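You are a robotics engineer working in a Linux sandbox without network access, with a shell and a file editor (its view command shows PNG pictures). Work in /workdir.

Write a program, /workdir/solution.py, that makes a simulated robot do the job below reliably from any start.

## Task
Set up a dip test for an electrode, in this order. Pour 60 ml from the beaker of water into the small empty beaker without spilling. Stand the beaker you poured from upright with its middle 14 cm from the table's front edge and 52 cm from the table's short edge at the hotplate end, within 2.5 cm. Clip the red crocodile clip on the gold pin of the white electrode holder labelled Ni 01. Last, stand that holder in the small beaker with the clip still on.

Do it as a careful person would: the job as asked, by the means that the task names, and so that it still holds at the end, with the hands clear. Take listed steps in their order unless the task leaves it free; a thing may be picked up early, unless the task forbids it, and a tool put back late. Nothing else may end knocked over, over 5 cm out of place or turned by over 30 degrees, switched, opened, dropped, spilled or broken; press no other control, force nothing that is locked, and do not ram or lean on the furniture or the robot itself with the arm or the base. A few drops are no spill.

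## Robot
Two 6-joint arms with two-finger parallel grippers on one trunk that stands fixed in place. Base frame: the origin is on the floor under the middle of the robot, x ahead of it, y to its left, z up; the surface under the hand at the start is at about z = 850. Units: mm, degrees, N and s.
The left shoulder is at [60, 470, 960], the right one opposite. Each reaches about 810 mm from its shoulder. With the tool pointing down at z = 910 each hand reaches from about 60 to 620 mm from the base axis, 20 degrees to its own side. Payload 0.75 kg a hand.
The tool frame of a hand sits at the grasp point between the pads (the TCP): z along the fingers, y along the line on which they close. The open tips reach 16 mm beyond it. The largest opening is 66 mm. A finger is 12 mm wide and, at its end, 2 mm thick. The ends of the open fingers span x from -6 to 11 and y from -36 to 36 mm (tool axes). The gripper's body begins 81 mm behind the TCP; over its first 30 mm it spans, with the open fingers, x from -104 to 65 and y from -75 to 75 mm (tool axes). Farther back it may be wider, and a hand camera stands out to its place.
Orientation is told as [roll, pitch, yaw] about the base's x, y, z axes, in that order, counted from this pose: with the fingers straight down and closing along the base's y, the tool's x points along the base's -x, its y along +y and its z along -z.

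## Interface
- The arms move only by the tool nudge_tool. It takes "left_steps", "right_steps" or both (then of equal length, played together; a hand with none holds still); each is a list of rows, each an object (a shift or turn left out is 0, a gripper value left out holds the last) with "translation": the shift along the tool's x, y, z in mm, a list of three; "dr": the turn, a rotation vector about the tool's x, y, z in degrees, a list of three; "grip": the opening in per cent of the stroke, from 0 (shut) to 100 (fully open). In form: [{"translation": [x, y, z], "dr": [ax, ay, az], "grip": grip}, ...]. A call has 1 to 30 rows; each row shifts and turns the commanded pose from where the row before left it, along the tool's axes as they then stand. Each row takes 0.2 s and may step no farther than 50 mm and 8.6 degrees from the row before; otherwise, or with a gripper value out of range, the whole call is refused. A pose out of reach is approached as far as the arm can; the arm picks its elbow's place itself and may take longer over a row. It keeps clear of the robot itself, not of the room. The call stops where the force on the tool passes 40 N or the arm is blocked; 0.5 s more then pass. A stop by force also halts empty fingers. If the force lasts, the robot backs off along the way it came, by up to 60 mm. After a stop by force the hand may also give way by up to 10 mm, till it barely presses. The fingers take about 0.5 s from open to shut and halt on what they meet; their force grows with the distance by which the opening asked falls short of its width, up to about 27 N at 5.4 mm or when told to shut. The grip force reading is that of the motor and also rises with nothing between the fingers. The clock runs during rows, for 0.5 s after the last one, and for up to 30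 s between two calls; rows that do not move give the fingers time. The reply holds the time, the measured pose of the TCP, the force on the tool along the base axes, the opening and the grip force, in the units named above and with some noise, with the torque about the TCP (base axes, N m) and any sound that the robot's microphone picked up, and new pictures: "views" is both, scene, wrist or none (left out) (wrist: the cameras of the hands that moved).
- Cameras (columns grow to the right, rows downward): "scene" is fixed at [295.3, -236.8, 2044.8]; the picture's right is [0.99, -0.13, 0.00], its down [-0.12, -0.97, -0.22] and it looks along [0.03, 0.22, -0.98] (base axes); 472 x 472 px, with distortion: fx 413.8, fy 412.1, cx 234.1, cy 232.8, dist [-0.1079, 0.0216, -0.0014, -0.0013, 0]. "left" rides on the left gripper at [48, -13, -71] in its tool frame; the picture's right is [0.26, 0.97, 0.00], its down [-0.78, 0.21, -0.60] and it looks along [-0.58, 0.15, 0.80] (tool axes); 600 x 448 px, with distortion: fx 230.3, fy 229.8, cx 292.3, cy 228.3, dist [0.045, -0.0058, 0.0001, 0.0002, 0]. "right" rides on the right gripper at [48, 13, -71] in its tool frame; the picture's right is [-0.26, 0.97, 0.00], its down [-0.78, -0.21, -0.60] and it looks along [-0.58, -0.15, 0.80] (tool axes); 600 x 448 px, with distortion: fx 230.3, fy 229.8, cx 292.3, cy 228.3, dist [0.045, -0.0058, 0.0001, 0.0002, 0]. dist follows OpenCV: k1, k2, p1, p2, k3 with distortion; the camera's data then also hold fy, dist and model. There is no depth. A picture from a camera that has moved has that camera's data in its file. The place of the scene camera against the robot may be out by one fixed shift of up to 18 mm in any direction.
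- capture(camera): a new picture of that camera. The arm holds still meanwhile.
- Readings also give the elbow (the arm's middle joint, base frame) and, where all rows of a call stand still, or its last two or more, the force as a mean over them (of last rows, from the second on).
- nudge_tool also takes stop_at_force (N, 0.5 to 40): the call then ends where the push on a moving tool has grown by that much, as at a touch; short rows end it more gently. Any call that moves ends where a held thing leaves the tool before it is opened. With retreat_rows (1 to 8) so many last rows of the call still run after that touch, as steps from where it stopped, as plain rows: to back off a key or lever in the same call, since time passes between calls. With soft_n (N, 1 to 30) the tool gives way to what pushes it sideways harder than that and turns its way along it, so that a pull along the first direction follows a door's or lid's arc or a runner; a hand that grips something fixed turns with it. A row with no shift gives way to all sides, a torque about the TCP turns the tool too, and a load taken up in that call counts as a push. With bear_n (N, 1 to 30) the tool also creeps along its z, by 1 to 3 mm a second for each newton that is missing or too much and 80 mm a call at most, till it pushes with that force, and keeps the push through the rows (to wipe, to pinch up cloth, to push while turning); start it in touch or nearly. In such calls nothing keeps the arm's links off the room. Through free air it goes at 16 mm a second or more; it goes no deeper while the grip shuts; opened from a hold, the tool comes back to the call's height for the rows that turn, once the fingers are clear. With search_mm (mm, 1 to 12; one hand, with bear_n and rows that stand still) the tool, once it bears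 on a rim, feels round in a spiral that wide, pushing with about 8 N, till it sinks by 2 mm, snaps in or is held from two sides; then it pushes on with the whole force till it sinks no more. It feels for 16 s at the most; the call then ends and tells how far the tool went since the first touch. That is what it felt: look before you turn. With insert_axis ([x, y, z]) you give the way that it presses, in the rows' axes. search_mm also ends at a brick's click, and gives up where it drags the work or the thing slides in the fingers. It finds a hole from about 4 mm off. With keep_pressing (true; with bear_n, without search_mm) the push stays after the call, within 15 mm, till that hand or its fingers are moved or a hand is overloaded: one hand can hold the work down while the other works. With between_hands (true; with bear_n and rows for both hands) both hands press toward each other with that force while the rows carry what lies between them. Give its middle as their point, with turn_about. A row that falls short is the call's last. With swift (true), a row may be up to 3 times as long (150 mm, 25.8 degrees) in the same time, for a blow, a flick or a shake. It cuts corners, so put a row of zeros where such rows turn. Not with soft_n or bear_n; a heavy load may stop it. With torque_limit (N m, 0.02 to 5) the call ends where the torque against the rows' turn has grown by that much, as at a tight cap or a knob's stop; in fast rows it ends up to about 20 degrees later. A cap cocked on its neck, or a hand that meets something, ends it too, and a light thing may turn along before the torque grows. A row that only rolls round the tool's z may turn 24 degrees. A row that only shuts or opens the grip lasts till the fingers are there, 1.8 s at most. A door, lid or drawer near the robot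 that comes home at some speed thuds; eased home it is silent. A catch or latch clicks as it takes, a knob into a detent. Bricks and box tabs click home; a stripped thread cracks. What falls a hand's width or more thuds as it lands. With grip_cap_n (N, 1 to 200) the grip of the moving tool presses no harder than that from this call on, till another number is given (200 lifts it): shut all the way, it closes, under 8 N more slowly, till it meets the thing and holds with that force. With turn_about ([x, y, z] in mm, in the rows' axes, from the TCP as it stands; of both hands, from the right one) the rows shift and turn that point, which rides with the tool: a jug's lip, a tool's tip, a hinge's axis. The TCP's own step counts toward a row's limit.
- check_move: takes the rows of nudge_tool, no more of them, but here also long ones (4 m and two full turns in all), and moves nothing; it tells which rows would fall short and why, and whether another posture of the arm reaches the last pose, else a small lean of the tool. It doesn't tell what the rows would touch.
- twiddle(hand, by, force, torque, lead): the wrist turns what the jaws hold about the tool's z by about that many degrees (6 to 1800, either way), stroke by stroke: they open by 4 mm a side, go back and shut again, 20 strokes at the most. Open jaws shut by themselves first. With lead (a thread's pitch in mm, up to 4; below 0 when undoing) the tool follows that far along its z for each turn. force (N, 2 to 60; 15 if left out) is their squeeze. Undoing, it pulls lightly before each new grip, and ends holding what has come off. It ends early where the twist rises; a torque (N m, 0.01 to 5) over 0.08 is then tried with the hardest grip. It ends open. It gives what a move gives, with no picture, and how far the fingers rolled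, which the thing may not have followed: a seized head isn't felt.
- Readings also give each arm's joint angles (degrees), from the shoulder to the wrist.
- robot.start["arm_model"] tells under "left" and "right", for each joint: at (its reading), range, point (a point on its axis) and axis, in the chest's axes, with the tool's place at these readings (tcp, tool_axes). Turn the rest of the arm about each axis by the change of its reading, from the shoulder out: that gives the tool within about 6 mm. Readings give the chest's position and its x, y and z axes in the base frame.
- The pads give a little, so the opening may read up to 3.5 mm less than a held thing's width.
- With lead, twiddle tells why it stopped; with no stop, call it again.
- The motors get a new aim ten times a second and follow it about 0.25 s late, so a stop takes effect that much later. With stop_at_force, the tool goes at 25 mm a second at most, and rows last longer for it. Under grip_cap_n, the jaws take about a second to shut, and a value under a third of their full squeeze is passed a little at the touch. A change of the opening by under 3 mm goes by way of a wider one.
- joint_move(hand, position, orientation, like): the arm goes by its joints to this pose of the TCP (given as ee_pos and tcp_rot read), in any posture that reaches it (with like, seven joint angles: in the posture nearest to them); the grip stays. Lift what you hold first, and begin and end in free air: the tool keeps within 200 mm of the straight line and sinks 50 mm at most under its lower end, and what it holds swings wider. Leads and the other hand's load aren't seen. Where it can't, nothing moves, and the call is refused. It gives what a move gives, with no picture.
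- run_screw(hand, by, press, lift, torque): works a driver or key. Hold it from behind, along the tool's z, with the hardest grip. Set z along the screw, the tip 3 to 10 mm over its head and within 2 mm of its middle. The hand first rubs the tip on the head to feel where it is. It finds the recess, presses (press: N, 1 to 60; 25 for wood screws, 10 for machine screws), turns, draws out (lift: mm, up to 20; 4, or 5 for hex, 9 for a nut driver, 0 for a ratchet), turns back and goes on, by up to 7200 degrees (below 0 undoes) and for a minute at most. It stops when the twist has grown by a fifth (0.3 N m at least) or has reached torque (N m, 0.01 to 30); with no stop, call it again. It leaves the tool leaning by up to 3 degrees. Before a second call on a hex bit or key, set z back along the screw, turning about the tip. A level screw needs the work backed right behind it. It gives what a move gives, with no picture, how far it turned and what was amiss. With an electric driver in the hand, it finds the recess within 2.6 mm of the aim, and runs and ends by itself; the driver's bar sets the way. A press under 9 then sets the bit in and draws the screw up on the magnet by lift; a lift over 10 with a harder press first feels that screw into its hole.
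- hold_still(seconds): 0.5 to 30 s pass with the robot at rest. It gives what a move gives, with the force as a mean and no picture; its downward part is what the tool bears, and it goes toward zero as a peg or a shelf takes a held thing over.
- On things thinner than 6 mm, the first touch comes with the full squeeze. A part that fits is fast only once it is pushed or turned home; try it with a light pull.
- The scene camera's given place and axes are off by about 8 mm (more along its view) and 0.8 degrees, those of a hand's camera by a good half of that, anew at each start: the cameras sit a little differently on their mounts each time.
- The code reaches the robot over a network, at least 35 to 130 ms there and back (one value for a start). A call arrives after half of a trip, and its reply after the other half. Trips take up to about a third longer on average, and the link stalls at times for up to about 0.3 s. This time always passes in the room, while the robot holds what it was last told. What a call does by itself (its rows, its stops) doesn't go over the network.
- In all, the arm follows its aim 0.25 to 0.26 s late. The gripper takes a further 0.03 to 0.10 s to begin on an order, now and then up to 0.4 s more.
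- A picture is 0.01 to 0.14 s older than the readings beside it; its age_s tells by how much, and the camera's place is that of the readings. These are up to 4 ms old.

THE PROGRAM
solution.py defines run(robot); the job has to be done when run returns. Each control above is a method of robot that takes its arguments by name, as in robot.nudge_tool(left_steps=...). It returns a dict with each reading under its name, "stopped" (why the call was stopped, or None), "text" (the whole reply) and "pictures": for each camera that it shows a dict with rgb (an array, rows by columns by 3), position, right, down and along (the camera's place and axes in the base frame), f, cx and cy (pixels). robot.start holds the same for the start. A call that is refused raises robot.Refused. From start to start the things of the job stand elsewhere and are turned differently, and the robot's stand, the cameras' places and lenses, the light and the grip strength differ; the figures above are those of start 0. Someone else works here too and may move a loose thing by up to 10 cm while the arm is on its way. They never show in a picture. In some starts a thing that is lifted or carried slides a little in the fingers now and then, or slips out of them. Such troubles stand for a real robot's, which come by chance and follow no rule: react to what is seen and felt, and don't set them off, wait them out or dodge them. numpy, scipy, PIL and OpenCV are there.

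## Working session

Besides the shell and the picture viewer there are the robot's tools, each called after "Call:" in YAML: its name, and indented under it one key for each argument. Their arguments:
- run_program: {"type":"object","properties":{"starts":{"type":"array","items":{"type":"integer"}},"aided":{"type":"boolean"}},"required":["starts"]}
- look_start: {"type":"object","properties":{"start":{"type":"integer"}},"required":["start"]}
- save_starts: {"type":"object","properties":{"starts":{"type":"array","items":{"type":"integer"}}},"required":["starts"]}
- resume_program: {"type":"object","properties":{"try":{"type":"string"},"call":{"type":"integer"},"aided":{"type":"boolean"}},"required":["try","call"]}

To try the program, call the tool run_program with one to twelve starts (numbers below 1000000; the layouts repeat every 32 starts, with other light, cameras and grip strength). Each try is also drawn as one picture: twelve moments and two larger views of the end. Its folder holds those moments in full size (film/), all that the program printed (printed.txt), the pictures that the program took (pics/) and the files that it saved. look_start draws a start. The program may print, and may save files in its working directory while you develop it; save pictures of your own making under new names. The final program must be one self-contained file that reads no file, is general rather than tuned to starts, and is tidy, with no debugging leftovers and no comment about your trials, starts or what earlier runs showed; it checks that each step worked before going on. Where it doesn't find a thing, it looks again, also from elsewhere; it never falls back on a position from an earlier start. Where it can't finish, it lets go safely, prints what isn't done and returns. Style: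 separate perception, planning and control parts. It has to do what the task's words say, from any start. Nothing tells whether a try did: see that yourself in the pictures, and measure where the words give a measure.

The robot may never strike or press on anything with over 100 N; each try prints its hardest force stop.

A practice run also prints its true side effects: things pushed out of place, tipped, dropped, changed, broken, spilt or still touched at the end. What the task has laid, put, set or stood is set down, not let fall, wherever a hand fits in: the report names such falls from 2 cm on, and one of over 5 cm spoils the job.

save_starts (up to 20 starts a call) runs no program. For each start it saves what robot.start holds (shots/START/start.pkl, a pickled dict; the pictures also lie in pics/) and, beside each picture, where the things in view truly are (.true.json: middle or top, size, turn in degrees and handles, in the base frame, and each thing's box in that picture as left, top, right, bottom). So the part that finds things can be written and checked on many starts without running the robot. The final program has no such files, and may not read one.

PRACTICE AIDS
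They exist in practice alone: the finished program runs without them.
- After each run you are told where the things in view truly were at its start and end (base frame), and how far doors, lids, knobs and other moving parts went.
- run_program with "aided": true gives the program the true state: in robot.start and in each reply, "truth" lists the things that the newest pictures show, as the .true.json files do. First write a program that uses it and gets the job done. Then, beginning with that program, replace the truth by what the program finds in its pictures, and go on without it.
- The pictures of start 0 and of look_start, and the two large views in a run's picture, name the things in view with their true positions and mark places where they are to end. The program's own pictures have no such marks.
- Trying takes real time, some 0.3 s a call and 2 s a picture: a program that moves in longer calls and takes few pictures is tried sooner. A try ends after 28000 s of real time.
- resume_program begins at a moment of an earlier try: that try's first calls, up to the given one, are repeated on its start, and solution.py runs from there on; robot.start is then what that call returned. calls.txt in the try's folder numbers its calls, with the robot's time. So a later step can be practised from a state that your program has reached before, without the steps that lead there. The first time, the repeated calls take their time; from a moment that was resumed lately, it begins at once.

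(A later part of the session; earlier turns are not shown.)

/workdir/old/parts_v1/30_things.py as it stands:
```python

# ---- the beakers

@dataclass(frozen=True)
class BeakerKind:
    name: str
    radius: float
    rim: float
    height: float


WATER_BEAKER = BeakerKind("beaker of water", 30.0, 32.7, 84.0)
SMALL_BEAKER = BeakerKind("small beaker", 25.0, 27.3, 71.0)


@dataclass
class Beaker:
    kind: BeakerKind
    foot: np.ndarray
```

```bash
cd /workdir && cat parts/20_view.py parts/25_fit.py
```

```text
# =============================================================== perception

class View:
    """A picture with its lens and the camera's pose."""

    def __init__(self, picture):
        self.rgb = np.ascontiguousarray(picture["rgb"])
        axes = np.column_stack([picture["right"], picture["down"], picture["along"]])
        self.pose = Pose(np.array(picture["position"], float), Rotation.from_matrix(axes).as_matrix())
        self.focal = np.array([picture["f"], picture.get("fy", picture["f"])], float)
        self.centre = np.array([picture["cx"], picture["cy"]], float)
        self.dist = np.array(picture.get("dist", np.zeros(5)), float)
        self.grey = cv2.cvtColor(self.rgb, cv2.COLOR_RGB2GRAY).astype(np.float32)
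        self.free = np.ones(self.grey.shape, np.uint8)
        red, green, blue = np.moveaxis(self.rgb.astype(np.float32), 2, 0)
        self.channels = {"light": np.log(self.grey + 15), "red": (red - (green + blue) / 2) / (red + 40)}
        self.fields = {}
        self.holes = np.empty((0, 2))

    def pixels_of(self, local):
        """Pixels of points in the camera's own frame; far outside for those it can't see."""
        depth = np.maximum(local[..., 2], 1e-6)
        x, y = local[..., 0] / depth, local[..., 1] / depth
        unseen = x * x + y * y > 3.2
        r2 = np.minimum(x * x + y * y, 3.2)
        k1, k2, p1, p2, k3 = self.dist
        gain = 1 + r2 * (k1 + r2 * (k2 + r2 * k3))
        bent = np.stack([x * gain + 2 * p1 * x * y + p2 * (r2 + 2 * x * x),
                         y * gain + p1 * (r2 + 2 * y * y) + 2 * p2 * x * y], -1)
        return np.where(unseen[..., None], -1000.0, bent * self.focal + self.centre)

    def project(self, points):
        return self.pixels_of(self.pose.local(points))

    def local_rays(self, pixels):
        lens = np.array([[self.focal[0], 0, self.centre[0]], [0, self.focal[1], self.centre[1]], [0, 0, 1]])
        flat = cv2.undistortPointsIter(np.asarray(pixels, float).reshape(-1, 1, 2), lens, self.dist,
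                                       None, None, (cv2.TERM_CRITERIA_COUNT, 20, 0))[:, 0]
        return np.column_stack([flat, np.ones(len(flat))])

    def rays(self, pixels):
        return self.local_rays(pixels) @ self.pose.rot.T

    def on_level(self, pixels, height):
        """Where the rays through these pixels meet the level plane this high above the table."""
        rays = self.rays(pixels)
        reach = (TABLE_Z + height - self.pose.pos[2]) / np.minimum(rays[:, 2], -1e-3)
        return self.pose.pos + rays * reach[:, None]

    def sees(self, points):
        """Which points lie in the picture and clear of the camera's own fingers."""
        return pick(self.free, self.project(points), cv2.INTER_NEAREST, cv2.BORDER_CONSTANT) > 0

    def sample(self, image, points):
        return pick(image, self.project(points))

    def edges(self, channel, sigma):
        if (channel, sigma) not in self.fields:
            self.fields[channel, sigma] = edge_field(self.channels[channel], sigma)
        return self.fields[channel, sigma]


def pick(image, pixels, how=cv2.INTER_LINEAR, border=cv2.BORDER_REPLICATE):
    """Values of an image at an array of pixels of any shape."""
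    flat = pixels.reshape(-1, 2).astype(np.float32)
    padded = np.resize(flat, (math.ceil(len(flat) / 512), 512, 2))
    values = cv2.remap(image, padded, None, how, borderMode=border).reshape(-1, *image.shape[2:])
    return values[:len(flat)].reshape(pixels.shape[:-1] + image.shape[2:])


def blurred(image, sigma):
    return cv2.GaussianBlur(image, (0, 0), sigma)


def edge_field(image, sigma):
    """Products xx, xy and yy of the image's slopes, spread over about sigma pixels."""
    down, across = np.gradient(blurred(image, 0.55 + 0.25 * sigma))
    return blurred(np.dstack([across * across, across * down, down * down]), sigma)


def level_patch(centre, half, step, height):
    """Points of a level square above the table: rows along x, columns along y."""
    ticks = np.arange(-half, half + step / 2, step)
    x, y = np.meshgrid(centre[0] + ticks, centre[1] + ticks, indexing="ij")
    return np.stack([x, y, np.full_like(x, TABLE_Z + height)], -1)


# ---- the hole lattice

def find_holes(view):
    """Pixels of the dark dots that look like the table's holes, and their contrast."""
    patch = level_patch(view.pose.pos, np.clip(2.6 * (view.pose.pos[2] - TABLE_Z), 240, 380), 1.0, 0)
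    pixels = view.project(patch)
    top = pick(blurred(view.grey, 0.6), pixels)
    seen = pick(view.free, pixels, cv2.INTER_NEAREST, cv2.BORDER_CONSTANT)
    ground = cv2.medianBlur(top.astype(np.uint8), 15).astype(np.float32)
    dark = blurred(np.clip((ground - top) / (ground + 8), 0, 1), 1.5)
    peak = (dark == cv2.dilate(dark, np.ones((13, 13)))) & (dark > 0.07) & (dark > 3.2 * cv2.blur(dark, (17, 17)))
    rows, cols = np.nonzero(peak & (cv2.erode(seen, np.ones((11, 11)), borderValue=0) > 0))
    if len(rows) == 0:
        return np.empty((0, 2)), np.empty(0)
    offsets = np.arange(-4, 5)
    windows = dark[rows[:, None, None] + offsets[:, None], cols[:, None, None] + offsets]
    weights = np.maximum(windows - 0.5 * dark[rows, cols][:, None, None], 0)
    points = patch[rows, cols]
    points[:, :2] += np.column_stack([weights.sum(2) @ offsets, weights.sum(1) @ offsets]) / weights.sum((1, 2))[:, None]
    return view.project(points), dark[rows, cols]


def table_spots(rays, camera):
    world = rays @ camera.rot.T
    return camera.pos[:2] + world[:, :2] * ((TABLE_Z - camera.pos[2]) / np.minimum(world[:, 2], -1e-3))[:, None]


def improve_camera(rays, nodes, camera, prior):
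    """One step toward the camera pose that puts the rays on these points of the table."""
    spots = table_spots(rays, camera)
    arms = np.column_stack([spots, np.full(len(spots), TABLE_Z)]) - camera.pos
    slide = np.zeros((len(rays), 2, 3))
    slide[:, 0, 0] = slide[:, 1, 1] = 1
    slide[:, :, 2] = -arms[:, :2] / arms[:, 2:]
    jac = np.concatenate([slide, slide @ np.radians(np.stack([np.cross(a, arms) for a in np.eye(3)], -1))], 2)
    miss = spots - nodes
    sigma = 0.4 + (arms ** 2).sum(1) / abs(arms[:, 2]) / 600
    weight = 1 / np.sqrt(sigma ** 2 + (miss ** 2).sum(1) / 2)
    tie = np.array([0.01, 0.01, 0.1, 0.2, 0.2, 0.2])
    off = np.concatenate([camera.pos - prior.pos, rotation_vector(camera.rot @ prior.rot.T)])
    change = -np.linalg.lstsq(np.vstack([(jac * weight[:, None, None]).reshape(-1, 6), np.diag(tie)]),
                              np.concatenate([(miss * weight[:, None]).ravel(), off * tie]), rcond=None)[0]
    return Pose(camera.pos + change[:3], rotation(change[3:]) @ camera.rot)


def grow_lattice(rays, seed, camera):
    """Match the dots to the lattice outward from one of them: the camera's pose and the matched dots."""
    camera = prior = camera.shifted(-np.append(table_spots(rays, camera)[seed], 0))
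    for radius, slack in ((42, 5.5), (62, 4.5), (90, 4), (130, 3.5), (200, 3), (700, 3), (700, 2.5)):
        spots = table_spots(rays, camera)
        nodes = np.round(spots / HOLE_PITCH) * HOLE_PITCH
        good = (np.linalg.norm(spots - nodes, axis=1) < slack) & (np.linalg.norm(spots, axis=1) < radius)
        if good.sum() < 4:
            return camera, np.zeros(len(rays), bool)
        for _ in range(2):
            camera = improve_camera(rays[good], nodes[good], camera, prior)
    return camera, np.linalg.norm(table_spots(rays, camera) - nodes, axis=1) < 1.5


def pose_over_lattice(view):
    """The camera's pose that fits the holes, nearest to the view's own, and the pixels of these holes."""
    pixels, contrast = find_holes(view)
    if len(pixels) < 12:
        return None, pixels[:0]
    rays = view.local_rays(pixels)
    spots = table_spots(rays, view.pose)
    gaps = abs(spots[:, None] - spots[None])
    long, short = gaps.max(2), gaps.min(2)
    neighbours = ((abs(long - HOLE_PITCH) < 4.5) & ((short < 4.5) | (abs(short - HOLE_PITCH) < 4.5))).sum(1)
    fits = [grow_lattice(rays, seed, view.pose) for seed in np.argsort(-(neighbours + contrast))[:5]]
    camera, matched = max(fits, key=lambda fit: fit[1].sum())
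    if matched.sum() < max(14, 0.25 * len(pixels)):
        return None, pixels[:0]
    return camera.shifted(whole_steps(view.pose.pos - camera.pos)), pixels[matched]


def table_edge(views, outward):
    """How far along a level direction the table ends: at the first clear line beyond its last holes."""
    holes = [view.on_level(view.holes, 0) for view in views if len(view.holes)]
    holes = np.vstack([spots[cKDTree(spots).query(spots, k=3)[0][:, 2] < 1.15 * HOLE_PITCH] for spots in holes])
    rows, counts = np.unique(np.round(holes @ outward / HOLE_PITCH), return_counts=True)
    last = rows[counts >= 3].max() * HOLE_PITCH
    along = np.cross(UP, outward)
    span = holes[holes @ outward > last - 2.5 * HOLE_PITCH] @ along
    offsets = last + np.arange(10.0, 80.0)
    strip = offsets[:, None, None] * outward + np.arange(span.min(), span.max(), 3.0)[:, None] * along + TABLE_Z * UP
    steps = seen = 0
    for view in views:
        light = blurred(view.channels["light"], 0.7)
        step = abs(view.sample(light, strip + 1.5 * outward) - view.sample(light, strip - 1.5 * outward))
        near = np.linalg.norm(strip - view.pose.pos, axis=-1) < 2 * (view.pose.pos[2] - TABLE_Z)
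        clear = near & view.sees(strip + 3 * outward) & view.sees(strip - 3 * outward)
        steps, seen = steps + (clear * step / (step + 0.1)).sum(1), seen + clear.sum(1)
    clearness = steps / (seen + 5)
    lines = (clearness == ndimage.maximum_filter1d(clearness, 7)) & (clearness > max(0.25, 0.6 * clearness.max()))
    return float(offsets[lines][0]) if lines.any() else None


# ---- the hand's own fingers

def finger_edges(opening):
    """The straight edges that outline each finger's end from its camera, in the tool frame."""
    near, far = np.array([8.7, opening / 2 + 1.7, 16.0]), np.array([-0.9, opening / 2 - 0.15, 16.0])
    edges = np.array([[near, near + [4.9, 10.5, -24.0]],
                      [far, far + [-12.3, 3.4, -35.0]],
                      [near - [0, 1.7, 0], far]])
    return np.concatenate([edges, edges * [1, -1, 1]])


def camera_shift_on_mount(views, mount):
    """How far the camera sits off its mount pose, from pictures that show the open fingers."""
    edges = finger_edges(STROKE)
    shares = [np.linspace(0.15, 0.9, count) for count in (12, 12, 4) * 2]
    points = np.vstack([a + share[:, None] * (b - a) for (a, b), share in zip(edges, shares)])
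    along = np.vstack([np.tile(unit(b - a), (len(share), 1)) for (a, b), share in zip(edges, shares)])
    soft = {sigma: [blurred(view.channels["light"], sigma) for view in views] for sigma in (2.5, 1.3, 0.9)}

    def search(centre, step, count, sigma):
        ticks = step * np.arange(-count, count + 1)
        shifts = centre + np.stack(np.meshgrid(ticks, ticks, ticks), -1).reshape(-1, 3)
        local = mount.local(points - shifts[:, None])
        pixels = views[0].pixels_of(local)
        tangent = views[0].pixels_of(local + along @ mount.rot) - pixels
        normal = sigma * tangent[..., ::-1] * [1, -1] / (np.linalg.norm(tangent, axis=-1, keepdims=True) + 1e-9)
        steps = [abs(pick(image, pixels + normal) - pick(image, pixels - normal)) for image in soft[sigma]]
        score = np.mean([np.sqrt(step / (step + 0.4)).mean(1) for step in steps], 0)
        order = np.argsort(-score)
        return shifts[order], score[order]

    starts = []
    for shift in search(np.zeros(3), 1.4, 11, 2.5)[0][:300]:
        if len(starts) < 8 and all(norm(shift - other) > 3 for other in starts):
            starts.append(shift)
    fits = [search(search(start, 0.5, 4, 1.3)[0][0], 0.15, 4, 0.9) for start in starts]
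    return max(fits, key=lambda fit: fit[1][0])[0][0]


def clear_of_fingers(view, mount, opening):
    """Mask of the picture's part that the hand's own fingers leave free."""
    free = np.ones(view.grey.shape, np.uint8)
    edges = finger_edges(opening)
    for near, far in (edges[:2], edges[3:5]):
        tips = view.pixels_of(mount.local([near[0], far[0]]))
        backs = view.pixels_of(mount.local([near[1], far[1]]))
        ends = [tip + 900 * unit(back - tip) for tip, back in zip(tips, backs)]
        corner = ends[0] + ends[1] - tips[0]
        cv2.fillPoly(free, [np.round([tips[0], ends[0], corner, ends[1], tips[1]]).astype(np.int32)], 0)
    return cv2.erode(free, np.ones((7, 7)), borderValue=0)


# ---- fitting outlines

@dataclass
class Line:
    """Points along a thing's edge, the way it runs there, and how it shows in a picture."""

    points: np.ndarray
    along: np.ndarray
    channel: str
    contrast: float


def closed_line(points, channel, contrast):
    along = np.roll(points, -1, 0) - np.roll(points, 1, 0)
    return Line(points, along / np.linalg.norm(along, axis=1, keepdims=True), channel, contrast)


def straight_line(start, end, count, channel, contrast):
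    shares = (np.arange(count)[:, None] + 0.5) / count
    return Line(start + shares * (end - start), np.tile(unit(end - start), (count, 1)), channel, contrast)


def line_match(view, line, places, turns, sigma):
    """For each pose and each point of the line, how clearly the picture has an edge along it, and if it is seen."""
    turns = view.pose.rot.T @ turns
    local = line.points @ turns.transpose(0, 2, 1) + view.pose.local(places)[:, None]
    along = line.along @ turns.transpose(0, 2, 1)
    x, y = np.moveaxis(along[..., :2] * local[..., 2:] - local[..., :2] * along[..., 2:], -1, 0)
    pixels = view.pixels_of(local)
    xx, xy, yy = np.moveaxis(pick(view.edges(line.channel, sigma), pixels), -1, 0)
    lengthwise = np.maximum(xx * x * x + 2 * xy * x * y + yy * y * y, 0) / (x * x + y * y + 1e-9)
    lengthwise, crosswise = np.sqrt(lengthwise), np.sqrt(np.maximum(xx + yy - lengthwise, 0))
    seen = pick(view.free, pixels, cv2.INTER_NEAREST, cv2.BORDER_CONSTANT)
    return seen * (crosswise - lengthwise) / (crosswise + lengthwise + line.contrast), seen


def outline_scores(views, shape, pose, places, turns, blur=0.0):
    """How well a shape fits the pictures at each of some poses near the given one, and how much of it is seen."""
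    matches, seen = [], []
    for view in views:
        pixels_per_mm = view.focal[0] / norm(view.pose.pos - pose.pos)
        sigma = max(0.5, 2.0 ** round(math.log2(0.6 * blur * pixels_per_mm + 0.01)))
        for line in shape.lines(pose.local(view.pose.pos)):
            match, visible = line_match(view, line, places, turns, sigma)
            matches.append(match)
            seen.append(visible)
    return np.hstack(matches).mean(1), np.hstack(seen).mean(1)


def fit_outline(views, shape, pose, freedoms, reach, frame=None):
    """The pose near the given one at which a shape fits the pictures best, and how well its seen part does.

    Each freedom is a shift and a turn in the frame, of about 1 mm at the outline; reach is how many are tried."""
    count = {1: 12, 2: 8, 3: 5, 4: 3}[len(freedoms)]
    step = reach / count
    while True:
        about = frame or pose
        motions = step * (np.indices([2 * count + 1] * len(freedoms)).reshape(len(freedoms), -1).T - count) @ freedoms
        turns = Rotation.from_rotvec(motions[:, 3:] @ about.rot.T, degrees=True).as_matrix()
        places = about.apply(motions[:, :3]) + turns @ (pose.pos - about.pos)
        scores, seen = outline_scores(views, shape, pose, places, turns @ pose.rot, step)
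        best = np.argmax(scores)
        pose = Pose(places[best], turns[best] @ pose.rot)
        if step < 0.15:
            return pose, float(scores[best] / max(seen[best], 0.4))
        count = min(count, 3)
        step /= 2


SLIDING = np.eye(6)[:2]
```

```bash
cd /workdir && cat parts/30_things.py parts/35_small.py
```

```text
# ---- the beakers

def spout_share(angles):
    """How much of the spout's length stands out from the rim at these angles from it."""
    return np.exp(-(abs(wrap(angles)) / 16) ** 1.7)


@dataclass(frozen=True)
class BeakerKind:
    """A beaker's shape in its own frame: z up from the middle of its foot, x toward its spout."""

    name: str
    radius: float
    rim: float
    height: float

    GLASS = 1.6
    FLOOR = 2.0
    SPOUT = 6.4
    FAINT = 0.05

    @property
    def bore(self):
        return self.radius - self.GLASS

    @property
    def ml_per_mm(self):
        return math.pi * self.bore ** 2 / 1000

    @property
    def lip(self):
        return np.array([self.rim + self.SPOUT - 1.5, 0.0, self.height - 1])

    def ring(self, radius, height, count=36, spout=0.0):
        angles = np.linspace(-180, 180, count, endpoint=False)
        radii = radius + spout * spout_share(angles)
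        return np.column_stack([radii * np.cos(np.radians(angles)), radii * np.sin(np.radians(angles)), np.full(count, height)])

    def lines(self, eye):
        lines = [closed_line(self.ring(self.rim, self.height - 1, 90, self.SPOUT), "light", self.FAINT),
                 closed_line(self.ring(self.radius - 1, 1.0), "light", self.FAINT)]
        if norm(eye[:2]) > 2 * self.radius:
            aside = math.degrees(math.acos(self.radius / norm(eye[:2])))
            for angle in (azimuth_of(eye) + aside, azimuth_of(eye) - aside):
                foot = self.radius * heading(angle)
                lines.append(straight_line(foot + 5 * UP, foot + (self.height - 10) * UP, 16, "light", self.FAINT))
        return lines

    def surface(self):
        walls = [self.ring(self.radius + 0.5, height) for height in np.linspace(0, self.height - 8, 12)]
        return np.vstack([*walls, self.ring(self.rim, self.height, 72, self.SPOUT)])


WATER_BEAKER = BeakerKind("beaker of water", 30.0, 33.5, 84.0)
SMALL_BEAKER = BeakerKind("small beaker", 25.0, 28.0, 71.0)


@dataclass
class Beaker:
    kind: BeakerKind
    foot: np.ndarray
    spout: float = 0.0
    score: float = 0.0

    @property
    def pose(self):
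        return Pose(self.foot, rotation(self.spout * UP))

    def out_and_over(self, points):
        """How far the points lie outside the rim, and above it."""
        x, y, z = (points - self.foot).T
        rim = self.kind.rim + self.kind.SPOUT * spout_share(np.degrees(np.arctan2(y, x)) - self.spout)
        return np.hypot(x, y) - rim, z - self.kind.height

    def distance(self, points):
        out, over = self.out_and_over(points)
        return float(np.where((out > 0) & (over > 0), np.hypot(out, over), np.maximum(out, over)).min())


def ring_votes(view, patch, radius, step):
    """How much the picture, laid on a level patch, shows a ring of this radius around each of its points."""
    pixels = view.project(patch)
    xx, xy, yy = np.moveaxis(edge_field(pick(view.channels["light"], pixels), 0.8), -1, 0)
    weight = pick(view.free, pixels, cv2.INTER_NEAREST, cv2.BORDER_CONSTANT) / (xx + yy + 0.02 ** 2)
    y, x = step * (np.indices([2 * round(radius / step) + 7] * 2) - round(radius / step) - 3)
    ring = np.exp(-0.5 * ((np.hypot(x, y) - radius) / (0.7 * step)) ** 2)
    ring /= ring.sum() * (x * x + y * y + 1e-6)
    return (cv2.filter2D((xx - yy) * weight, -1, ring * (x * x - y * y), borderType=cv2.BORDER_CONSTANT)
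            + cv2.filter2D(2 * xy * weight, -1, ring * 2 * x * y, borderType=cv2.BORDER_CONSTANT))


def peaks(votes, count, apart):
    """Indices of the highest local maxima."""
    rows, cols = np.nonzero(votes == cv2.dilate(votes, np.ones((apart, apart))))
    order = np.argsort(-votes[rows, cols])[:count]
    return rows[order], cols[order]


def rim_scores(view, kind, places, spouts):
    """How clearly the rim shows as a bright line, for beakers at these places with these spouts."""
    rings = [kind.ring(kind.rim - 1.2 + out, kind.height - 1, 120, kind.SPOUT) for out in (0, -2.2, 2.2)]
    turns = Rotation.from_euler("z", np.reshape(spouts, (-1, 1)), degrees=True).as_matrix()
    rim, inner, outer = [ring @ turns.transpose(0, 2, 1) + np.reshape(places, (-1, 1, 3)) for ring in rings]
    light = blurred(view.channels["light"], 0.7)
    ridge = view.sample(light, rim) - 0.35 * view.sample(light, inner) - 0.65 * view.sample(light, outer)
    return (view.sees(rim) * ridge / (abs(ridge) + 0.08)).mean(1)


def fit_beaker(views, kind, foot, reach, spout=0.0):
    """The standing beaker within reach of a place that fits the pictures best."""
    pose, score = fit_outline(views, kind, Beaker(kind, foot, spout).pose, SLIDING, reach)
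    return Beaker(kind, pose.pos, spout, score)


def with_spout(views, beaker):
    """The beaker with its place and spout fitted to its rim, from pictures taken above it."""
    def best(feet, spouts):
        places, angles = np.repeat(feet, len(spouts), 0), np.tile(spouts, len(feet))
        scores = sum(rim_scores(view, beaker.kind, places, angles) for view in views)
        return places[np.argmax(scores)], angles[np.argmax(scores)], scores.reshape(len(feet), -1)

    foot, _, _ = best(level_patch(beaker.foot, 2.4, 0.4, 0).reshape(-1, 3), np.arange(0, 360, 45))
    foot, spout, scores = best(level_patch(foot, 0.4, 0.4, 0).reshape(-1, 3), np.arange(0, 360, 2))
    scores = scores.max(0)
    lead = (scores.max() - scores[abs(wrap(np.arange(0, 360, 2) - spout)) > 20].max()) / len(views)
    return replace(beaker, foot=foot, spout=float(wrap(spout))), lead


def beaker_candidates(views, kind, centre, half, step=1.5):
    """Places in a square of the table where the pictures may show this beaker, the likeliest first."""
    feet = level_patch(centre, half, step, 0)
    votes = sum(ring_votes(view, feet + height * UP, radius, step) * weight for view in views
                for radius, height, weight in ((kind.rim - 1, kind.height - 1, 1.0), (kind.radius - 1, 1.0, 0.6)))
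    found = [fit_beaker(views, kind, foot, 3.0) for foot in feet[peaks(votes, 5, 15)]]
    return sorted(found, key=lambda beaker: -beaker.score)


def water_in(views, beaker):
    """Millilitres in a standing beaker, read from where the bluish water ends on its far wall."""
    kind, heights = beaker.kind, np.arange(4.0, beaker.kind.height - 6, 0.25)
    ring = kind.ring(kind.bore, 0.0, 72)
    slopes = []
    for view in views:
        far_side = ring[ring[:, 0] < -4] @ rotation(azimuth_of(view.pose.pos - beaker.foot) * UP).T
        wall = beaker.foot + far_side + heights[:, None, None] * UP
        slope = 4 * ndimage.gaussian_filter1d(view.sample(blurred(view.channels["red"], 0.7), wall), 3, axis=0, order=1)
        slopes.append((np.clip(slope, -0.05, 0.05) * view.sees(wall)).mean(1))
    slope = np.sum(slopes, 0)
    if slope.max() < 0.005:
        return 0.0
    top = np.maximum(slope - 0.7 * slope.max(), 0) * (abs(heights - heights[np.argmax(slope)]) < 4)
    return float(top @ heights / top.sum() - kind.FLOOR) * kind.ml_per_mm


# ---- the electrode holder and the clip

def rod(start, end, radius, end_radius=None):
    """Points on the two ends of a round rod."""
    start, end = [np.array(point if np.ndim(point) else [point, 0, 0], float) for point in (start, end)]
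    across = np.array([np.cross(UP, unit(end - start)), UP])
    ring = np.array([heading(angle)[:2] for angle in range(0, 360, 15)]) @ across
    return np.vstack([start + radius * ring, end + (end_radius or radius) * ring])


def block(xs, ys, zs):
    return np.array([[x, y, z] for x in xs for y in ys for z in zs], float)


@dataclass
class Solid:
    """An opaque thing's convex parts, each with the channel and contrast of its outline. x runs along it."""

    name: str
    parts: list
    red_spot: float
    height: float
    dip: float
    rolls: tuple

    def lying(self, spot, azimuth, roll=0.0):
        """Its pose as it lies on the table with its red part over the spot."""
        rot = rotation(azimuth * UP) @ rotation([0, self.dip, 0]) @ rotation([roll, 0, 0])
        return Pose(at_height(spot, self.height) - self.red_spot * rot[:, 0], rot)

    def surface(self):
        return np.vstack([np.linspace(*np.split(points, 2), 7).reshape(-1, 3)[::2] for points, _, _ in self.parts])

    def lines(self, eye):
        ahead = unit(-eye)
        aside = unit(np.cross(ahead, [0.6, 0.8, 0.01]))
        axes = np.array([aside, np.cross(ahead, aside)])

        def flat(points):
            return (points - eye) @ axes.T / ((points - eye) @ ahead)[:, None]

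        hulls = [ConvexHull(flat(points)) for points, _, _ in self.parts]
        lines = []
        for (points, channel, contrast), hull in zip(self.parts, hulls):
            corners = points[np.append(hull.vertices, hull.vertices[0])]
            sides = np.diff(corners, axis=0)
            lengths = np.linalg.norm(sides, axis=1)
            places = np.interp(np.arange(0.7, lengths.sum(), 1.5), np.cumsum([0, *lengths]), np.arange(len(corners)))
            side = places.astype(int)
            samples = corners[side] + (places - side)[:, None] * sides[side]
            free = np.ones(len(samples), bool)
            for (_, other_channel, _), other in zip(self.parts, hulls):
                if other is not hull and (channel != "red" or other_channel == "red"):
                    free &= (flat(samples) @ other.equations[:, :2].T + other.equations[:, 2]).max(1) > 0.4 / norm(eye)
            if free.any():
                lines.append(Line(samples[free], (sides / lengths[:, None])[side[free]], channel, contrast))
        return lines


PIN_TIP, PLATE_TIP, CLIPPED = -26.5, 91.5, -14.5
HOLDER = Solid("electrode holder", [(rod(-6.5, 6.5, 7.5), "red", 0.08),
                                    (rod(6.5, 78.5, 5.0), "light", 0.25),
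                                    (rod(PIN_TIP, -6.5, 1.0), "light", 0.15),
                                    (block((78.5, PLATE_TIP), (-0.3, 0.3), (-4, 4)), "light", 0.5)], 0.0, 7.5, 2.0, (0,))
CLIP = Solid("red clip", [(rod(-39, -16, 5.5), "red", 0.08),
                          (rod(-52, -39, 3.6), "red", 0.08),
                          (rod([-18, -4, 0], [-37, -16, 0], 2.0), "red", 0.08),
                          (block((-16, 0), (-3.25, 3.25), (-2.5, 2.5)), "light", 0.2)], -27.0, 5.5, 0.0, (0, -90, 180))
LYING = np.array([[1, 0, 0, 0, 0, 0], [0, 1, 0, 0, 0, 0], [0, 0, 0, 0, 0, 1.5]])


def fit_lying(views, solid, pose, reach):
    """The pose of a thing that lies near the given one, and how well it fits."""
    return fit_outline(views, solid, pose, LYING, reach, Pose(pose.apply([solid.red_spot, 0, 0]), np.eye(3)))


def lying_candidates(views, solid, centre, half):
    """Poses in a square of the table where the pictures may show this thing, the likeliest first."""
    patch = level_patch(centre, half, 1.0, solid.height)
    seen = [view.sees(patch) / ((patch - view.pose.pos) ** 2).sum(-1) for view in views]
    red = sum(weight * np.clip(view.sample(view.channels["red"], patch), 0, 0.5) for view, weight in zip(views, seen))
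    red = blurred(red / (sum(seen) + 1e-7), 4.0)
    found = []
    for spot in patch[peaks(red, 4, 15)]:
        poses = [solid.lying(spot, azimuth, roll) for roll in solid.rolls for azimuth in range(0, 360, 10)]
        scores = [outline_scores(views, solid, pose, pose.pos[None], pose.rot[None], 2.0)[0][0] for pose in poses]
        found += [fit_lying(views, solid, poses[index], 5.0) for index in np.argsort(scores)[-2:]]
    return sorted(found, key=lambda fit: -fit[1])
```

```bash
cd /workdir && cat parts/50_plan.py parts/55_moves.py
```

```text
# ================================================================= planning

def hand_points(opening):
    """Points on the outside of the gripper, in the tool frame."""
    points = []
    for back in np.linspace(0, 97, 17):
        xs = np.linspace(-1.5 - 0.36 * back, 9.5 + 0.22 * back + 0.15 * max(back - 35, 0), 6)
        for y in (opening / 2 + 0.09 * back, opening / 2 + 2 + 0.46 * back):
            points += [[x, side * y, 16 - back] for x in xs for side in (1, -1)]
    for z in (-81, -111):
        points += [[x, y, z] for x in np.linspace(-104, 65, 9) for y in np.linspace(-75, 75, 9)]
    points += [[x, y, -66] for x in (38, 60) for y in (-25, 0, 25)]
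    points += [[*(50 * heading(angle))[:2], z] for angle in range(0, 360, 45) for z in (-140, -175, -210)]
    return np.array(points, float)


def arm_points(calibration, q, hand):
    """Points on the outside of a forearm and of its hand at these joint readings."""
    _, joints, axes = calibration.chain.links(q)
    across = np.array([axes[2], np.cross(axes[2], axes[3])])
    girth = 48 * np.array([heading(angle)[:2] for angle in range(0, 360, 60)]) @ across
    forearm = np.linspace(joints[2], joints[3], 9)[:, None] + girth + calibration.values[12:]
    return np.vstack([calibration.tool(q).apply(hand), forearm.reshape(-1, 3)])


def sampled(poses, step=12.0, angle=4.0):
    """Poses at short intervals along the straight lines through the given ones."""
    samples = [poses[0]]
    for start, end in zip(poses, poses[1:]):
        distance, turn = start.gap(end)
        count = max(1, math.ceil(distance / step), math.ceil(turn / angle))
        samples += [start.toward(end, (index + 1) / count) for index in range(count)]
    return samples


def strain(chain, q):
    """Grows where the wrist or the elbow is nearly straight, or a joint is near its end."""
    return max(0.0, 20 - abs(q[4])) / 10 + max(0.0, 45 - q[2]) / 8 + max(0.0, 10 - chain.room(q)) / 5


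@dataclass
class Space:
    """The room in which one arm may move, with what it has to keep clear of."""

    calibration: Calibration
    hand: np.ndarray
    other_arm: cKDTree
    beakers: list
    back: float
    floor: float = 25.0
    gap: float = 20.0

    def margin(self, q):
        """By how much the arm keeps its distances at these joint readings."""
        points = arm_points(self.calibration, q, self.hand)
        height = points[:, 2] - TABLE_Z
        return min(height.min() - self.floor,
                   np.maximum(self.back - points[:, 0], height - EQUIPMENT_HEIGHT).min(),
                   self.other_arm.query(points, distance_upper_bound=80)[0].min() - 30,
                   *[beaker.distance(points) - self.gap for beaker in self.beakers])

    def line(self, poses, q):
        """Postures that take the tool smoothly and freely through the poses from near q, or None."""
        postures = []
        for pose in sampled(poses):
            q = nearest(self.calibration.postures(pose), q)
            if q is None or (postures and abs(q - postures[-1]).max() > 20):
                return None
            postures.append(q)
        return postures if all(self.margin(q) >= 0 for q in postures[::-1]) else None

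    def strain(self, *poses):
        """The strain of the easiest postures for these poses, added up; infinite out of reach."""
        return sum(min((strain(self.calibration.chain, q) for q in self.calibration.postures(pose)), default=math.inf)
                   for pose in poses)

    def ways_to(self, start, pose):
        """The free routes to each posture for a pose."""
        goals = sorted(self.calibration.postures(pose), key=lambda q: strain(self.calibration.chain, q) + abs(q - start).max() / 200)
        return filter(None, (self.route(start, q) for q in goals if self.margin(q) >= 0))

    def route(self, start, goal):
        """Postures to swing through on a free way from start to goal, or None."""
        least = min(0.0, self.margin(start) - 1)

        def free(a, b):
            return all(self.margin(q) >= least for q in np.linspace(a, b, 2 + int(abs((b - a) * [2, 2, 2, 1, 1, 1]).max() / 4)))

        for lift, fold in ((0, 0), (7, 0), (15, 0), (25, 0), (25, 25), (45, 35)):
            way = [start, *[q + [0, -lift, fold, 0, 0, 0] for q in (start, goal) if lift], goal]
            if all(self.calibration.chain.room(q) > 0 for q in way[1:]) and all(map(free, way, way[1:])):
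                return way[1:]
        return None

    def hides(self, camera, target, radius):
        """Whether the other arm stands in the cone from the camera to a ball around the target."""
        shares = np.linspace(0.1, 0.95, 12)
        return bool((self.other_arm.query(camera + shares[:, None] * (target - camera))[0] < 10 + shares * radius).any())

    def viewpoint(self, start, target, distances, cost, radius=30.0):
        """A route to a posture whose camera sees the target; cost rates the line of sight."""
        mount = self.calibration.mount()
        sight = rotation([0, -17, 0]) @ UP
        options = []
        for azimuth in range(-180, 180, 15):
            for lean in range(-80, 61, 10):
                rot = tool_rotation(azimuth, lean)
                for rank, distance in enumerate(distances):
                    camera = target - distance * rot @ sight
                    for q in self.calibration.postures(Pose(camera - rot @ (mount.pos * [1, 0, 1]), rot)):
                        effort = abs(q - start).max() / 120 + strain(self.calibration.chain, q)
                        options.append((cost(rot @ sight) + 0.7 * rank + effort, camera, q))
        for _, camera, q in sorted(options, key=lambda option: option[0]):
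            if self.margin(q) >= 0 and not self.hides(camera, target, radius):
                way = self.route(start, q)
                if way:
                    return way
        return None


def cheapest(options):
    """The options that can be had, cheapest first; each begins with its cost."""
    return sorted((option for option in options if option[0] < math.inf), key=lambda option: option[0])


def touching(space, gap=6.0):
    """The space for work at the table's top."""
    return replace(space, floor=-6.0, gap=gap)


# ---- handling the beaker of water

CARRY_HEIGHT = 20.0
BEAKER_HOLDS = ((38.0, 60.0), (45.0, 67.0))


def beaker_holds():
    """Poses of the beaker in the hand: held low from the side, with its spout more or less aside."""
    return [Pose(height * UP, tool_rotation(-aside, lean)).inverse()
            for height, lean in BEAKER_HOLDS for aside in range(-60, 61, 15)]


def hand_at(held, foot, spout):
    """The tool's pose that has the held beaker upright at this place."""
    return Pose(foot, rotation(spout * UP)) @ held.inverse()


def side_approach(grasp):
    """Poses that take the open hand from above down behind a beaker and around it."""
    behind = grasp.shifted(-55 * heading(azimuth_of(grasp.rot[:, 2])))
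    return [behind.shifted(100 * UP), behind, grasp]


def with_beaker(space, held):
    """The space of a hand that carries the beaker."""
    return replace(space, hand=np.vstack([hand_points(2 * WATER_BEAKER.radius), held.apply(WATER_BEAKER.surface())]),
                   beakers=[beaker for beaker in space.beakers if beaker.kind is not WATER_BEAKER], floor=12.0, gap=4.0)


def beaker_pickups(space, start, water, held):
    """Free routes to the approach of a hold, each with the posture once the beaker is lifted."""
    grasp = water.pose @ held.inverse()
    approach = side_approach(grasp)
    beside = replace(with_beaker(space, held), hand=hand_points(STROKE), gap=7.0)
    for route in space.ways_to(start, approach[0]):
        postures = beside.line([*approach, grasp.shifted(CARRY_HEIGHT * UP)], route[-1])
        if postures:
            yield route, postures[-1]


def upright_way(space, q, held, foot, spout):
    """Postures that carry the beaker upright and low to a place, straight or by a detour, or None."""
    start, end = space.calibration.tool(q), hand_at(held, foot, spout)
    halfway = start.toward(end, 0.5)
    aside = heading(azimuth_of(end.pos - start.pos) + 90)
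    return next(filter(None, (space.line([start, halfway.shifted(detour * aside), end], q) for detour in (0, 35, -35, 70, -70))), None)


def tilt_leaving(ml):
    """The tilt at which this much water stays in the big beaker."""
    bore = WATER_BEAKER.bore
    across = np.linspace(-bore, bore, 101)
    tilts = np.arange(0.0, 85.0, 0.5)
    depths = WATER_BEAKER.height - WATER_BEAKER.FLOOR - np.tan(np.radians(tilts))[:, None] * (bore - across)
    staying = np.maximum(depths, 0) @ (2 * np.sqrt(bore ** 2 - across ** 2)) * (across[1] - across[0]) / 1000
    return float(np.interp(-ml, -staying, tilts))


@dataclass
class Pour:
    """A pour over the spout in one direction, with the lip as low over the small beaker as is safe."""

    small: Beaker
    direction: float
    first_flow: float
    held: Pose
    outside: np.ndarray

    GAP = 5.0

    def pose(self, tilt):
        ahead = heading(self.direction)
        rot = rotation(tilt * np.cross(UP, ahead)) @ rotation(self.direction * UP)
        back = np.interp(tilt, [0, self.first_flow - 4], [42, 6])
        lip = at_height(self.small.foot - back * ahead, self.small.kind.height)
        tool = Pose(lip - rot @ WATER_BEAKER.lip, rot) @ self.held.inverse()
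        out, over = self.small.out_and_over(tool.apply(self.outside))
        lift = max((self.GAP - over - 3 * np.maximum(out - self.GAP, 0)).max(), CARRY_HEIGHT - self.small.kind.height - over.min())
        return tool.shifted(lift * UP)

    def poses(self, start, end):
        return [self.pose(tilt) for tilt in np.linspace(start, end, 2 + int(abs(end - start) / 3))]

    def fall(self, tilt):
        """How far above the small beaker's rim the lip is."""
        return (self.pose(tilt) @ self.held).apply(WATER_BEAKER.lip)[2] - TABLE_Z - self.small.kind.height


def pour_options(space, held, small, tilts):
    """The pours that a hold allows between two tilts, with their costs."""
    outside = with_beaker(space, held).hand
    for direction in range(-180, 180, 15):
        pour = Pour(small, direction, tilts[0], held, outside)
        cost = space.strain(pour.pose(tilts[1] + 6))
        if cost < math.inf:
            yield cost + space.strain(pour.pose(0), pour.pose(tilts[0])) + sum(map(pour.fall, tilts)) / 8, pour


def pour_way(space, q, pour, last_tilt):
    """Postures that carry the lifted beaker to a pour's start, and those of the pour itself, or None."""
    space = with_beaker(space, pour.held)
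    carry = upright_way(replace(space, gap=8.0), q, pour.held, (pour.pose(0) @ pour.held).pos, pour.direction)
    tipping = carry and replace(space, gap=2.0).line(pour.poses(0, last_tilt + 6), carry[-1])
    return (carry, tipping) if tipping else None


def plan_pour(space, start, water, small, tilts):
    """The best way to pick the beaker up and pour: the route to it, the pour and its postures, or None."""
    options, pickups = [], {}
    for index, held in enumerate(beaker_holds()):
        cost = space.strain(*side_approach(water.pose @ held.inverse()))
        if cost < math.inf:
            pickups[index] = list(beaker_pickups(space, start, water, held))
        if pickups.get(index):
            options += [(cost / 2 + more + abs(wrap(pour.direction - water.spout)) / 90, index, pour)
                        for more, pour in pour_options(space, held, small, tilts)]
    for _, index, pour in cheapest(options)[:40]:
        for route, lifted in pickups[index]:
            way = pour_way(space, lifted, pour, tilts[1])
            if way:
                return route, pour, way[0] + way[1]
    return None


def standing_way(space, q, held, place, spout):
    """Postures that carry the beaker over a place where the hand can then let it go, or None."""
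    carrying = replace(with_beaker(space, held), gap=8.0)
    way = upright_way(carrying, q, held, at_height(place, CARRY_HEIGHT), spout)
    leaving = side_approach(hand_at(held, place, spout))[::-1]
    return way if way and replace(carrying, hand=hand_points(STROKE)).line(leaving, way[-1]) else None


def plan_standing(space, q, held, places, spouts):
    """A way to stand the held beaker at the first place that has room: its postures, the place and the spout."""
    spout_now = azimuth_of((space.calibration.tool(q) @ held).rot[:, 0])
    for place in places:
        options = [(space.strain(*side_approach(hand_at(held, place, spout))) + abs(wrap(spout - spout_now)) / 90, spout)
                   for spout in spouts]
        for _, spout in cheapest(options):
            way = standing_way(space, q, held, place, spout)
            if way:
                return way, place, spout
    return None


def plan_move(space, start, water, places, spouts):
    """A way to pick the beaker up and stand it anew: the route to it, the hold, the place and the spout, or None."""
    holds = [Pose(height * UP, tool_rotation(aside, lean)).inverse() for height, lean in BEAKER_HOLDS for aside in range(-180, 180, 15)]
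    for _, held in cheapest((space.strain(*side_approach(water.pose @ held.inverse())), held) for held in holds):
        for route, lifted in beaker_pickups(space, start, water, held):
            standing = plan_standing(space, lifted, held, places, spouts)
            if standing:
                return route, held, *standing[1:]
    return None


def plan_turn(space, start, water, small, goal, tilts):
    """A move of the beaker after which a pour can be planned; failing that, one that brings that nearer."""
    best = azimuth_of(goal - space.calibration.chain.shoulder) - 30
    moves = []
    for place in (water.foot, places_around(goal, small)[0]):
        for spout in best + np.array([0, -45, 45, -75, 75, -105, 105, -135]):
            move = plan_move(space, start, water, [place], [spout])
            turned = replace(water, foot=place, spout=spout)
            if move and plan_pour(replace(space, beakers=[turned, small]), start, turned, small, tilts):
                return move
            moves += [move] if move else []
    return min(moves, key=lambda move: abs(wrap(move[3] - best)), default=None)


def places_around(goal, small):
    """The goal and the places near it, first those that leave the small beaker room."""
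    places = [goal] + [goal + reach * heading(angle) for reach in (8, 16) for angle in range(0, 360, 60)]
    return sorted(places, key=lambda place: norm(place - goal) + 2 * max(0.0, 85 - norm(place - small.foot)))


# ---- handling the clip and the holder

CLIP_OPENING, HOLDER_OPENING = 38.0, 32.0
PIN_GAP = 7.0
HOVER = 100.0


def top_grasp(pose, along, lean, turn=0.0, aside=0.0):
    """The tool over a place along a lying thing, with its fingertips just clear of the table."""
    rot = tool_rotation(azimuth_of(pose.rot[:, 0]) + turn, lean)
    tips = np.array([[x, 0, 16] for x in (-1.5, 9.5)]) @ rot.T
    grasp = Pose(pose.apply([along, 0, 0]) - rot @ [4, 0, 11] + aside, rot)
    return grasp.shifted((TABLE_Z + 1.3 - grasp.pos[2] - tips[:, 2].min()) * UP)


def clip_grasp(clip, lean):
    """The clip's body and lever between the fingers, its jaws in the camera's view."""
    return top_grasp(clip, -31.0, lean, aside=-5.5 * clip.rot[:, 1] * [1, 1, 0])


def holder_grasp(holder, lean):
    """The holder's cap between the fingers, with the hand leaning back over the pin."""
    return top_grasp(holder, 0.0, -lean, turn=180.0)


def top_pickups(space, start, grasp, opening):
    """Free routes to a place above a grasp, each with the posture at the grasp."""
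    hover = grasp.shifted(HOVER * UP)
    for route in space.ways_to(start, hover):
        way = replace(touching(space), hand=hand_points(opening)).line([hover, grasp], route[-1])
        if way:
            yield route, way[-1]


def without_roll(held):
    """A held thing's pose in the hand, turned about its length so that its y axis goes with the hand's."""
    along = held.rot[:, 0]
    up = unit(np.cross(along, [0, -np.sign(along[0]), 0]))
    return Pose(held.pos, np.column_stack([along, np.cross(up, along), up]))


def before_pin(holder, held, distance):
    """The tool's pose that has the held clip in line with the pin, its jaws' tip this far from the pin's."""
    return Pose(holder.apply([PIN_TIP - distance, 0, 0]), holder.rot) @ without_roll(held).inverse()


def low_way(space, q, end, height=22.0):
    """Postures that lift the tool a little, take it over a pose and lower it there, or None."""
    start = space.calibration.tool(q)
    top = max(start.pos[2], end.pos[2] + height) - TABLE_Z
    return space.line([start, replace(start, pos=at_height(start.pos, top)), replace(end, pos=at_height(end.pos, top)), end], q)


def plan_clipping(space, start, clip, holder):
    """A route to the clip from which the hand can take it to the pin and push it on, and the hand's lean, or None."""
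    low = replace(touching(space), hand=hand_points(CLIP_OPENING - 8))
    for _, lean in cheapest((space.strain(clip_grasp(clip, lean).shifted(HOVER * UP)) + abs(lean - 10) / 20, lean) for lean in (10, 20, 30, 0)):
        held = clip_grasp(clip, lean).inverse() @ clip
        ready, pushed = before_pin(holder, held, PIN_GAP), before_pin(holder, held, PIN_TIP - CLIPPED - 4)
        for route, q in top_pickups(space, start, clip_grasp(clip, lean), CLIP_OPENING):
            way = low_way(low, q, ready)
            if way and low.line([ready, pushed, pushed.shifted(HOVER * UP)], way[-1]):
                return route, lean
    return None


def holder_upright(held, tip, azimuth, tilt):
    """The tool's pose, leaning toward the azimuth, that has the held holder's tip here and its top tilted back."""
    rise = math.degrees(math.atan2(held.rot[2, 0], held.rot[0, 0]))
    rot = tool_rotation(azimuth, 90 - rise + tilt)
    return Pose(tip - rot @ held.apply([PLATE_TIP, 0, 0]), rot)


def dip_poses(held, small, azimuth, tilt):
    """The tool with the holder's tip over the small beaker, with it on the bottom, and drawn back afterward."""
    over = holder_upright(held, at_height(small.foot, small.kind.height + 16), azimuth, tilt)
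    down = holder_upright(held, at_height(small.foot + 4 * heading(azimuth), small.kind.FLOOR + 1.5), azimuth, tilt)
    away = down.shifted(-75 * down.rot[:, 2])
    return over, down, away


def with_holder(space, held):
    """The space of a hand that carries the holder with the clip on it."""
    load = np.vstack([HOLDER.surface(), CLIP.surface() + [CLIPPED, 0, 0]])
    return replace(space, hand=np.vstack([hand_points(15), held.apply(load)]), floor=20.0, gap=10.0)


def plan_dip(space, q, held, small):
    """A way from the lifted holder to the small beaker: the route to its rim, the hand's azimuth and the tilt, or None."""
    options = [(space.strain(*dip_poses(held, small, azimuth, tilt)) + abs(azimuth - 85) / 40 + abs(tilt - 16) / 6, azimuth, tilt)
               for azimuth in range(10, 161, 15) for tilt in (16, 8, 0)]
    beside = replace(touching(space, 4.0), hand=hand_points(HOLDER_OPENING))
    for _, azimuth, tilt in cheapest(options):
        poses = dip_poses(held, small, azimuth, tilt)
        for route in with_holder(space, held).ways_to(q, poses[0]):
            if beside.line(poses, route[-1]):
                return route, azimuth, tilt
    return None


def plan_holder(space, start, holder, small):
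    """A route to the holder from which the hand can stand it in the small beaker, and the hand's lean, or None."""
    for lean in (33, 24, 15):
        grasp = holder_grasp(holder, lean)
        for route, _ in top_pickups(space, start, grasp, HOLDER_OPENING):
            if plan_dip(space, route[-1], grasp.inverse() @ holder, small):
                return route, lean
    return None


def plan_room(space, start, holder, clip, small, suits):
    """A way to draw the holder from the small beaker to a place that suits: the route, the grasp and the shift, or None."""
    away = azimuth_of(holder.apply([30, 0, 0]) - small.foot)
    grasps = [top_grasp(holder, along, lean, turn) for along in (30, 0, 65) for lean in (0, 25, -25) for turn in (0, 180)]
    for shift in [distance * heading(away + angle) for distance in (30, 50, 70) for angle in (0, -40, 40, -80, 80)]:
        swept = np.vstack([holder.shifted(share * shift).apply(HOLDER.surface()) for share in (0.25, 0.5, 0.75, 1)])
        if clip is not None and cKDTree(swept).query(clip.apply(CLIP.surface()))[0].min() < 12:
            continue
        if small.distance(swept) < 0 or not suits(holder.shifted(shift)):
            continue
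        for grasp in grasps:
            for route, q in top_pickups(space, start, grasp, HOLDER_OPENING):
                leaving = [grasp, grasp.shifted(shift), grasp.shifted(shift + HOVER * UP)]
                if replace(touching(space), hand=hand_points(HOLDER_OPENING)).line(leaving, q):
                    return route, grasp, shift
    return None
```

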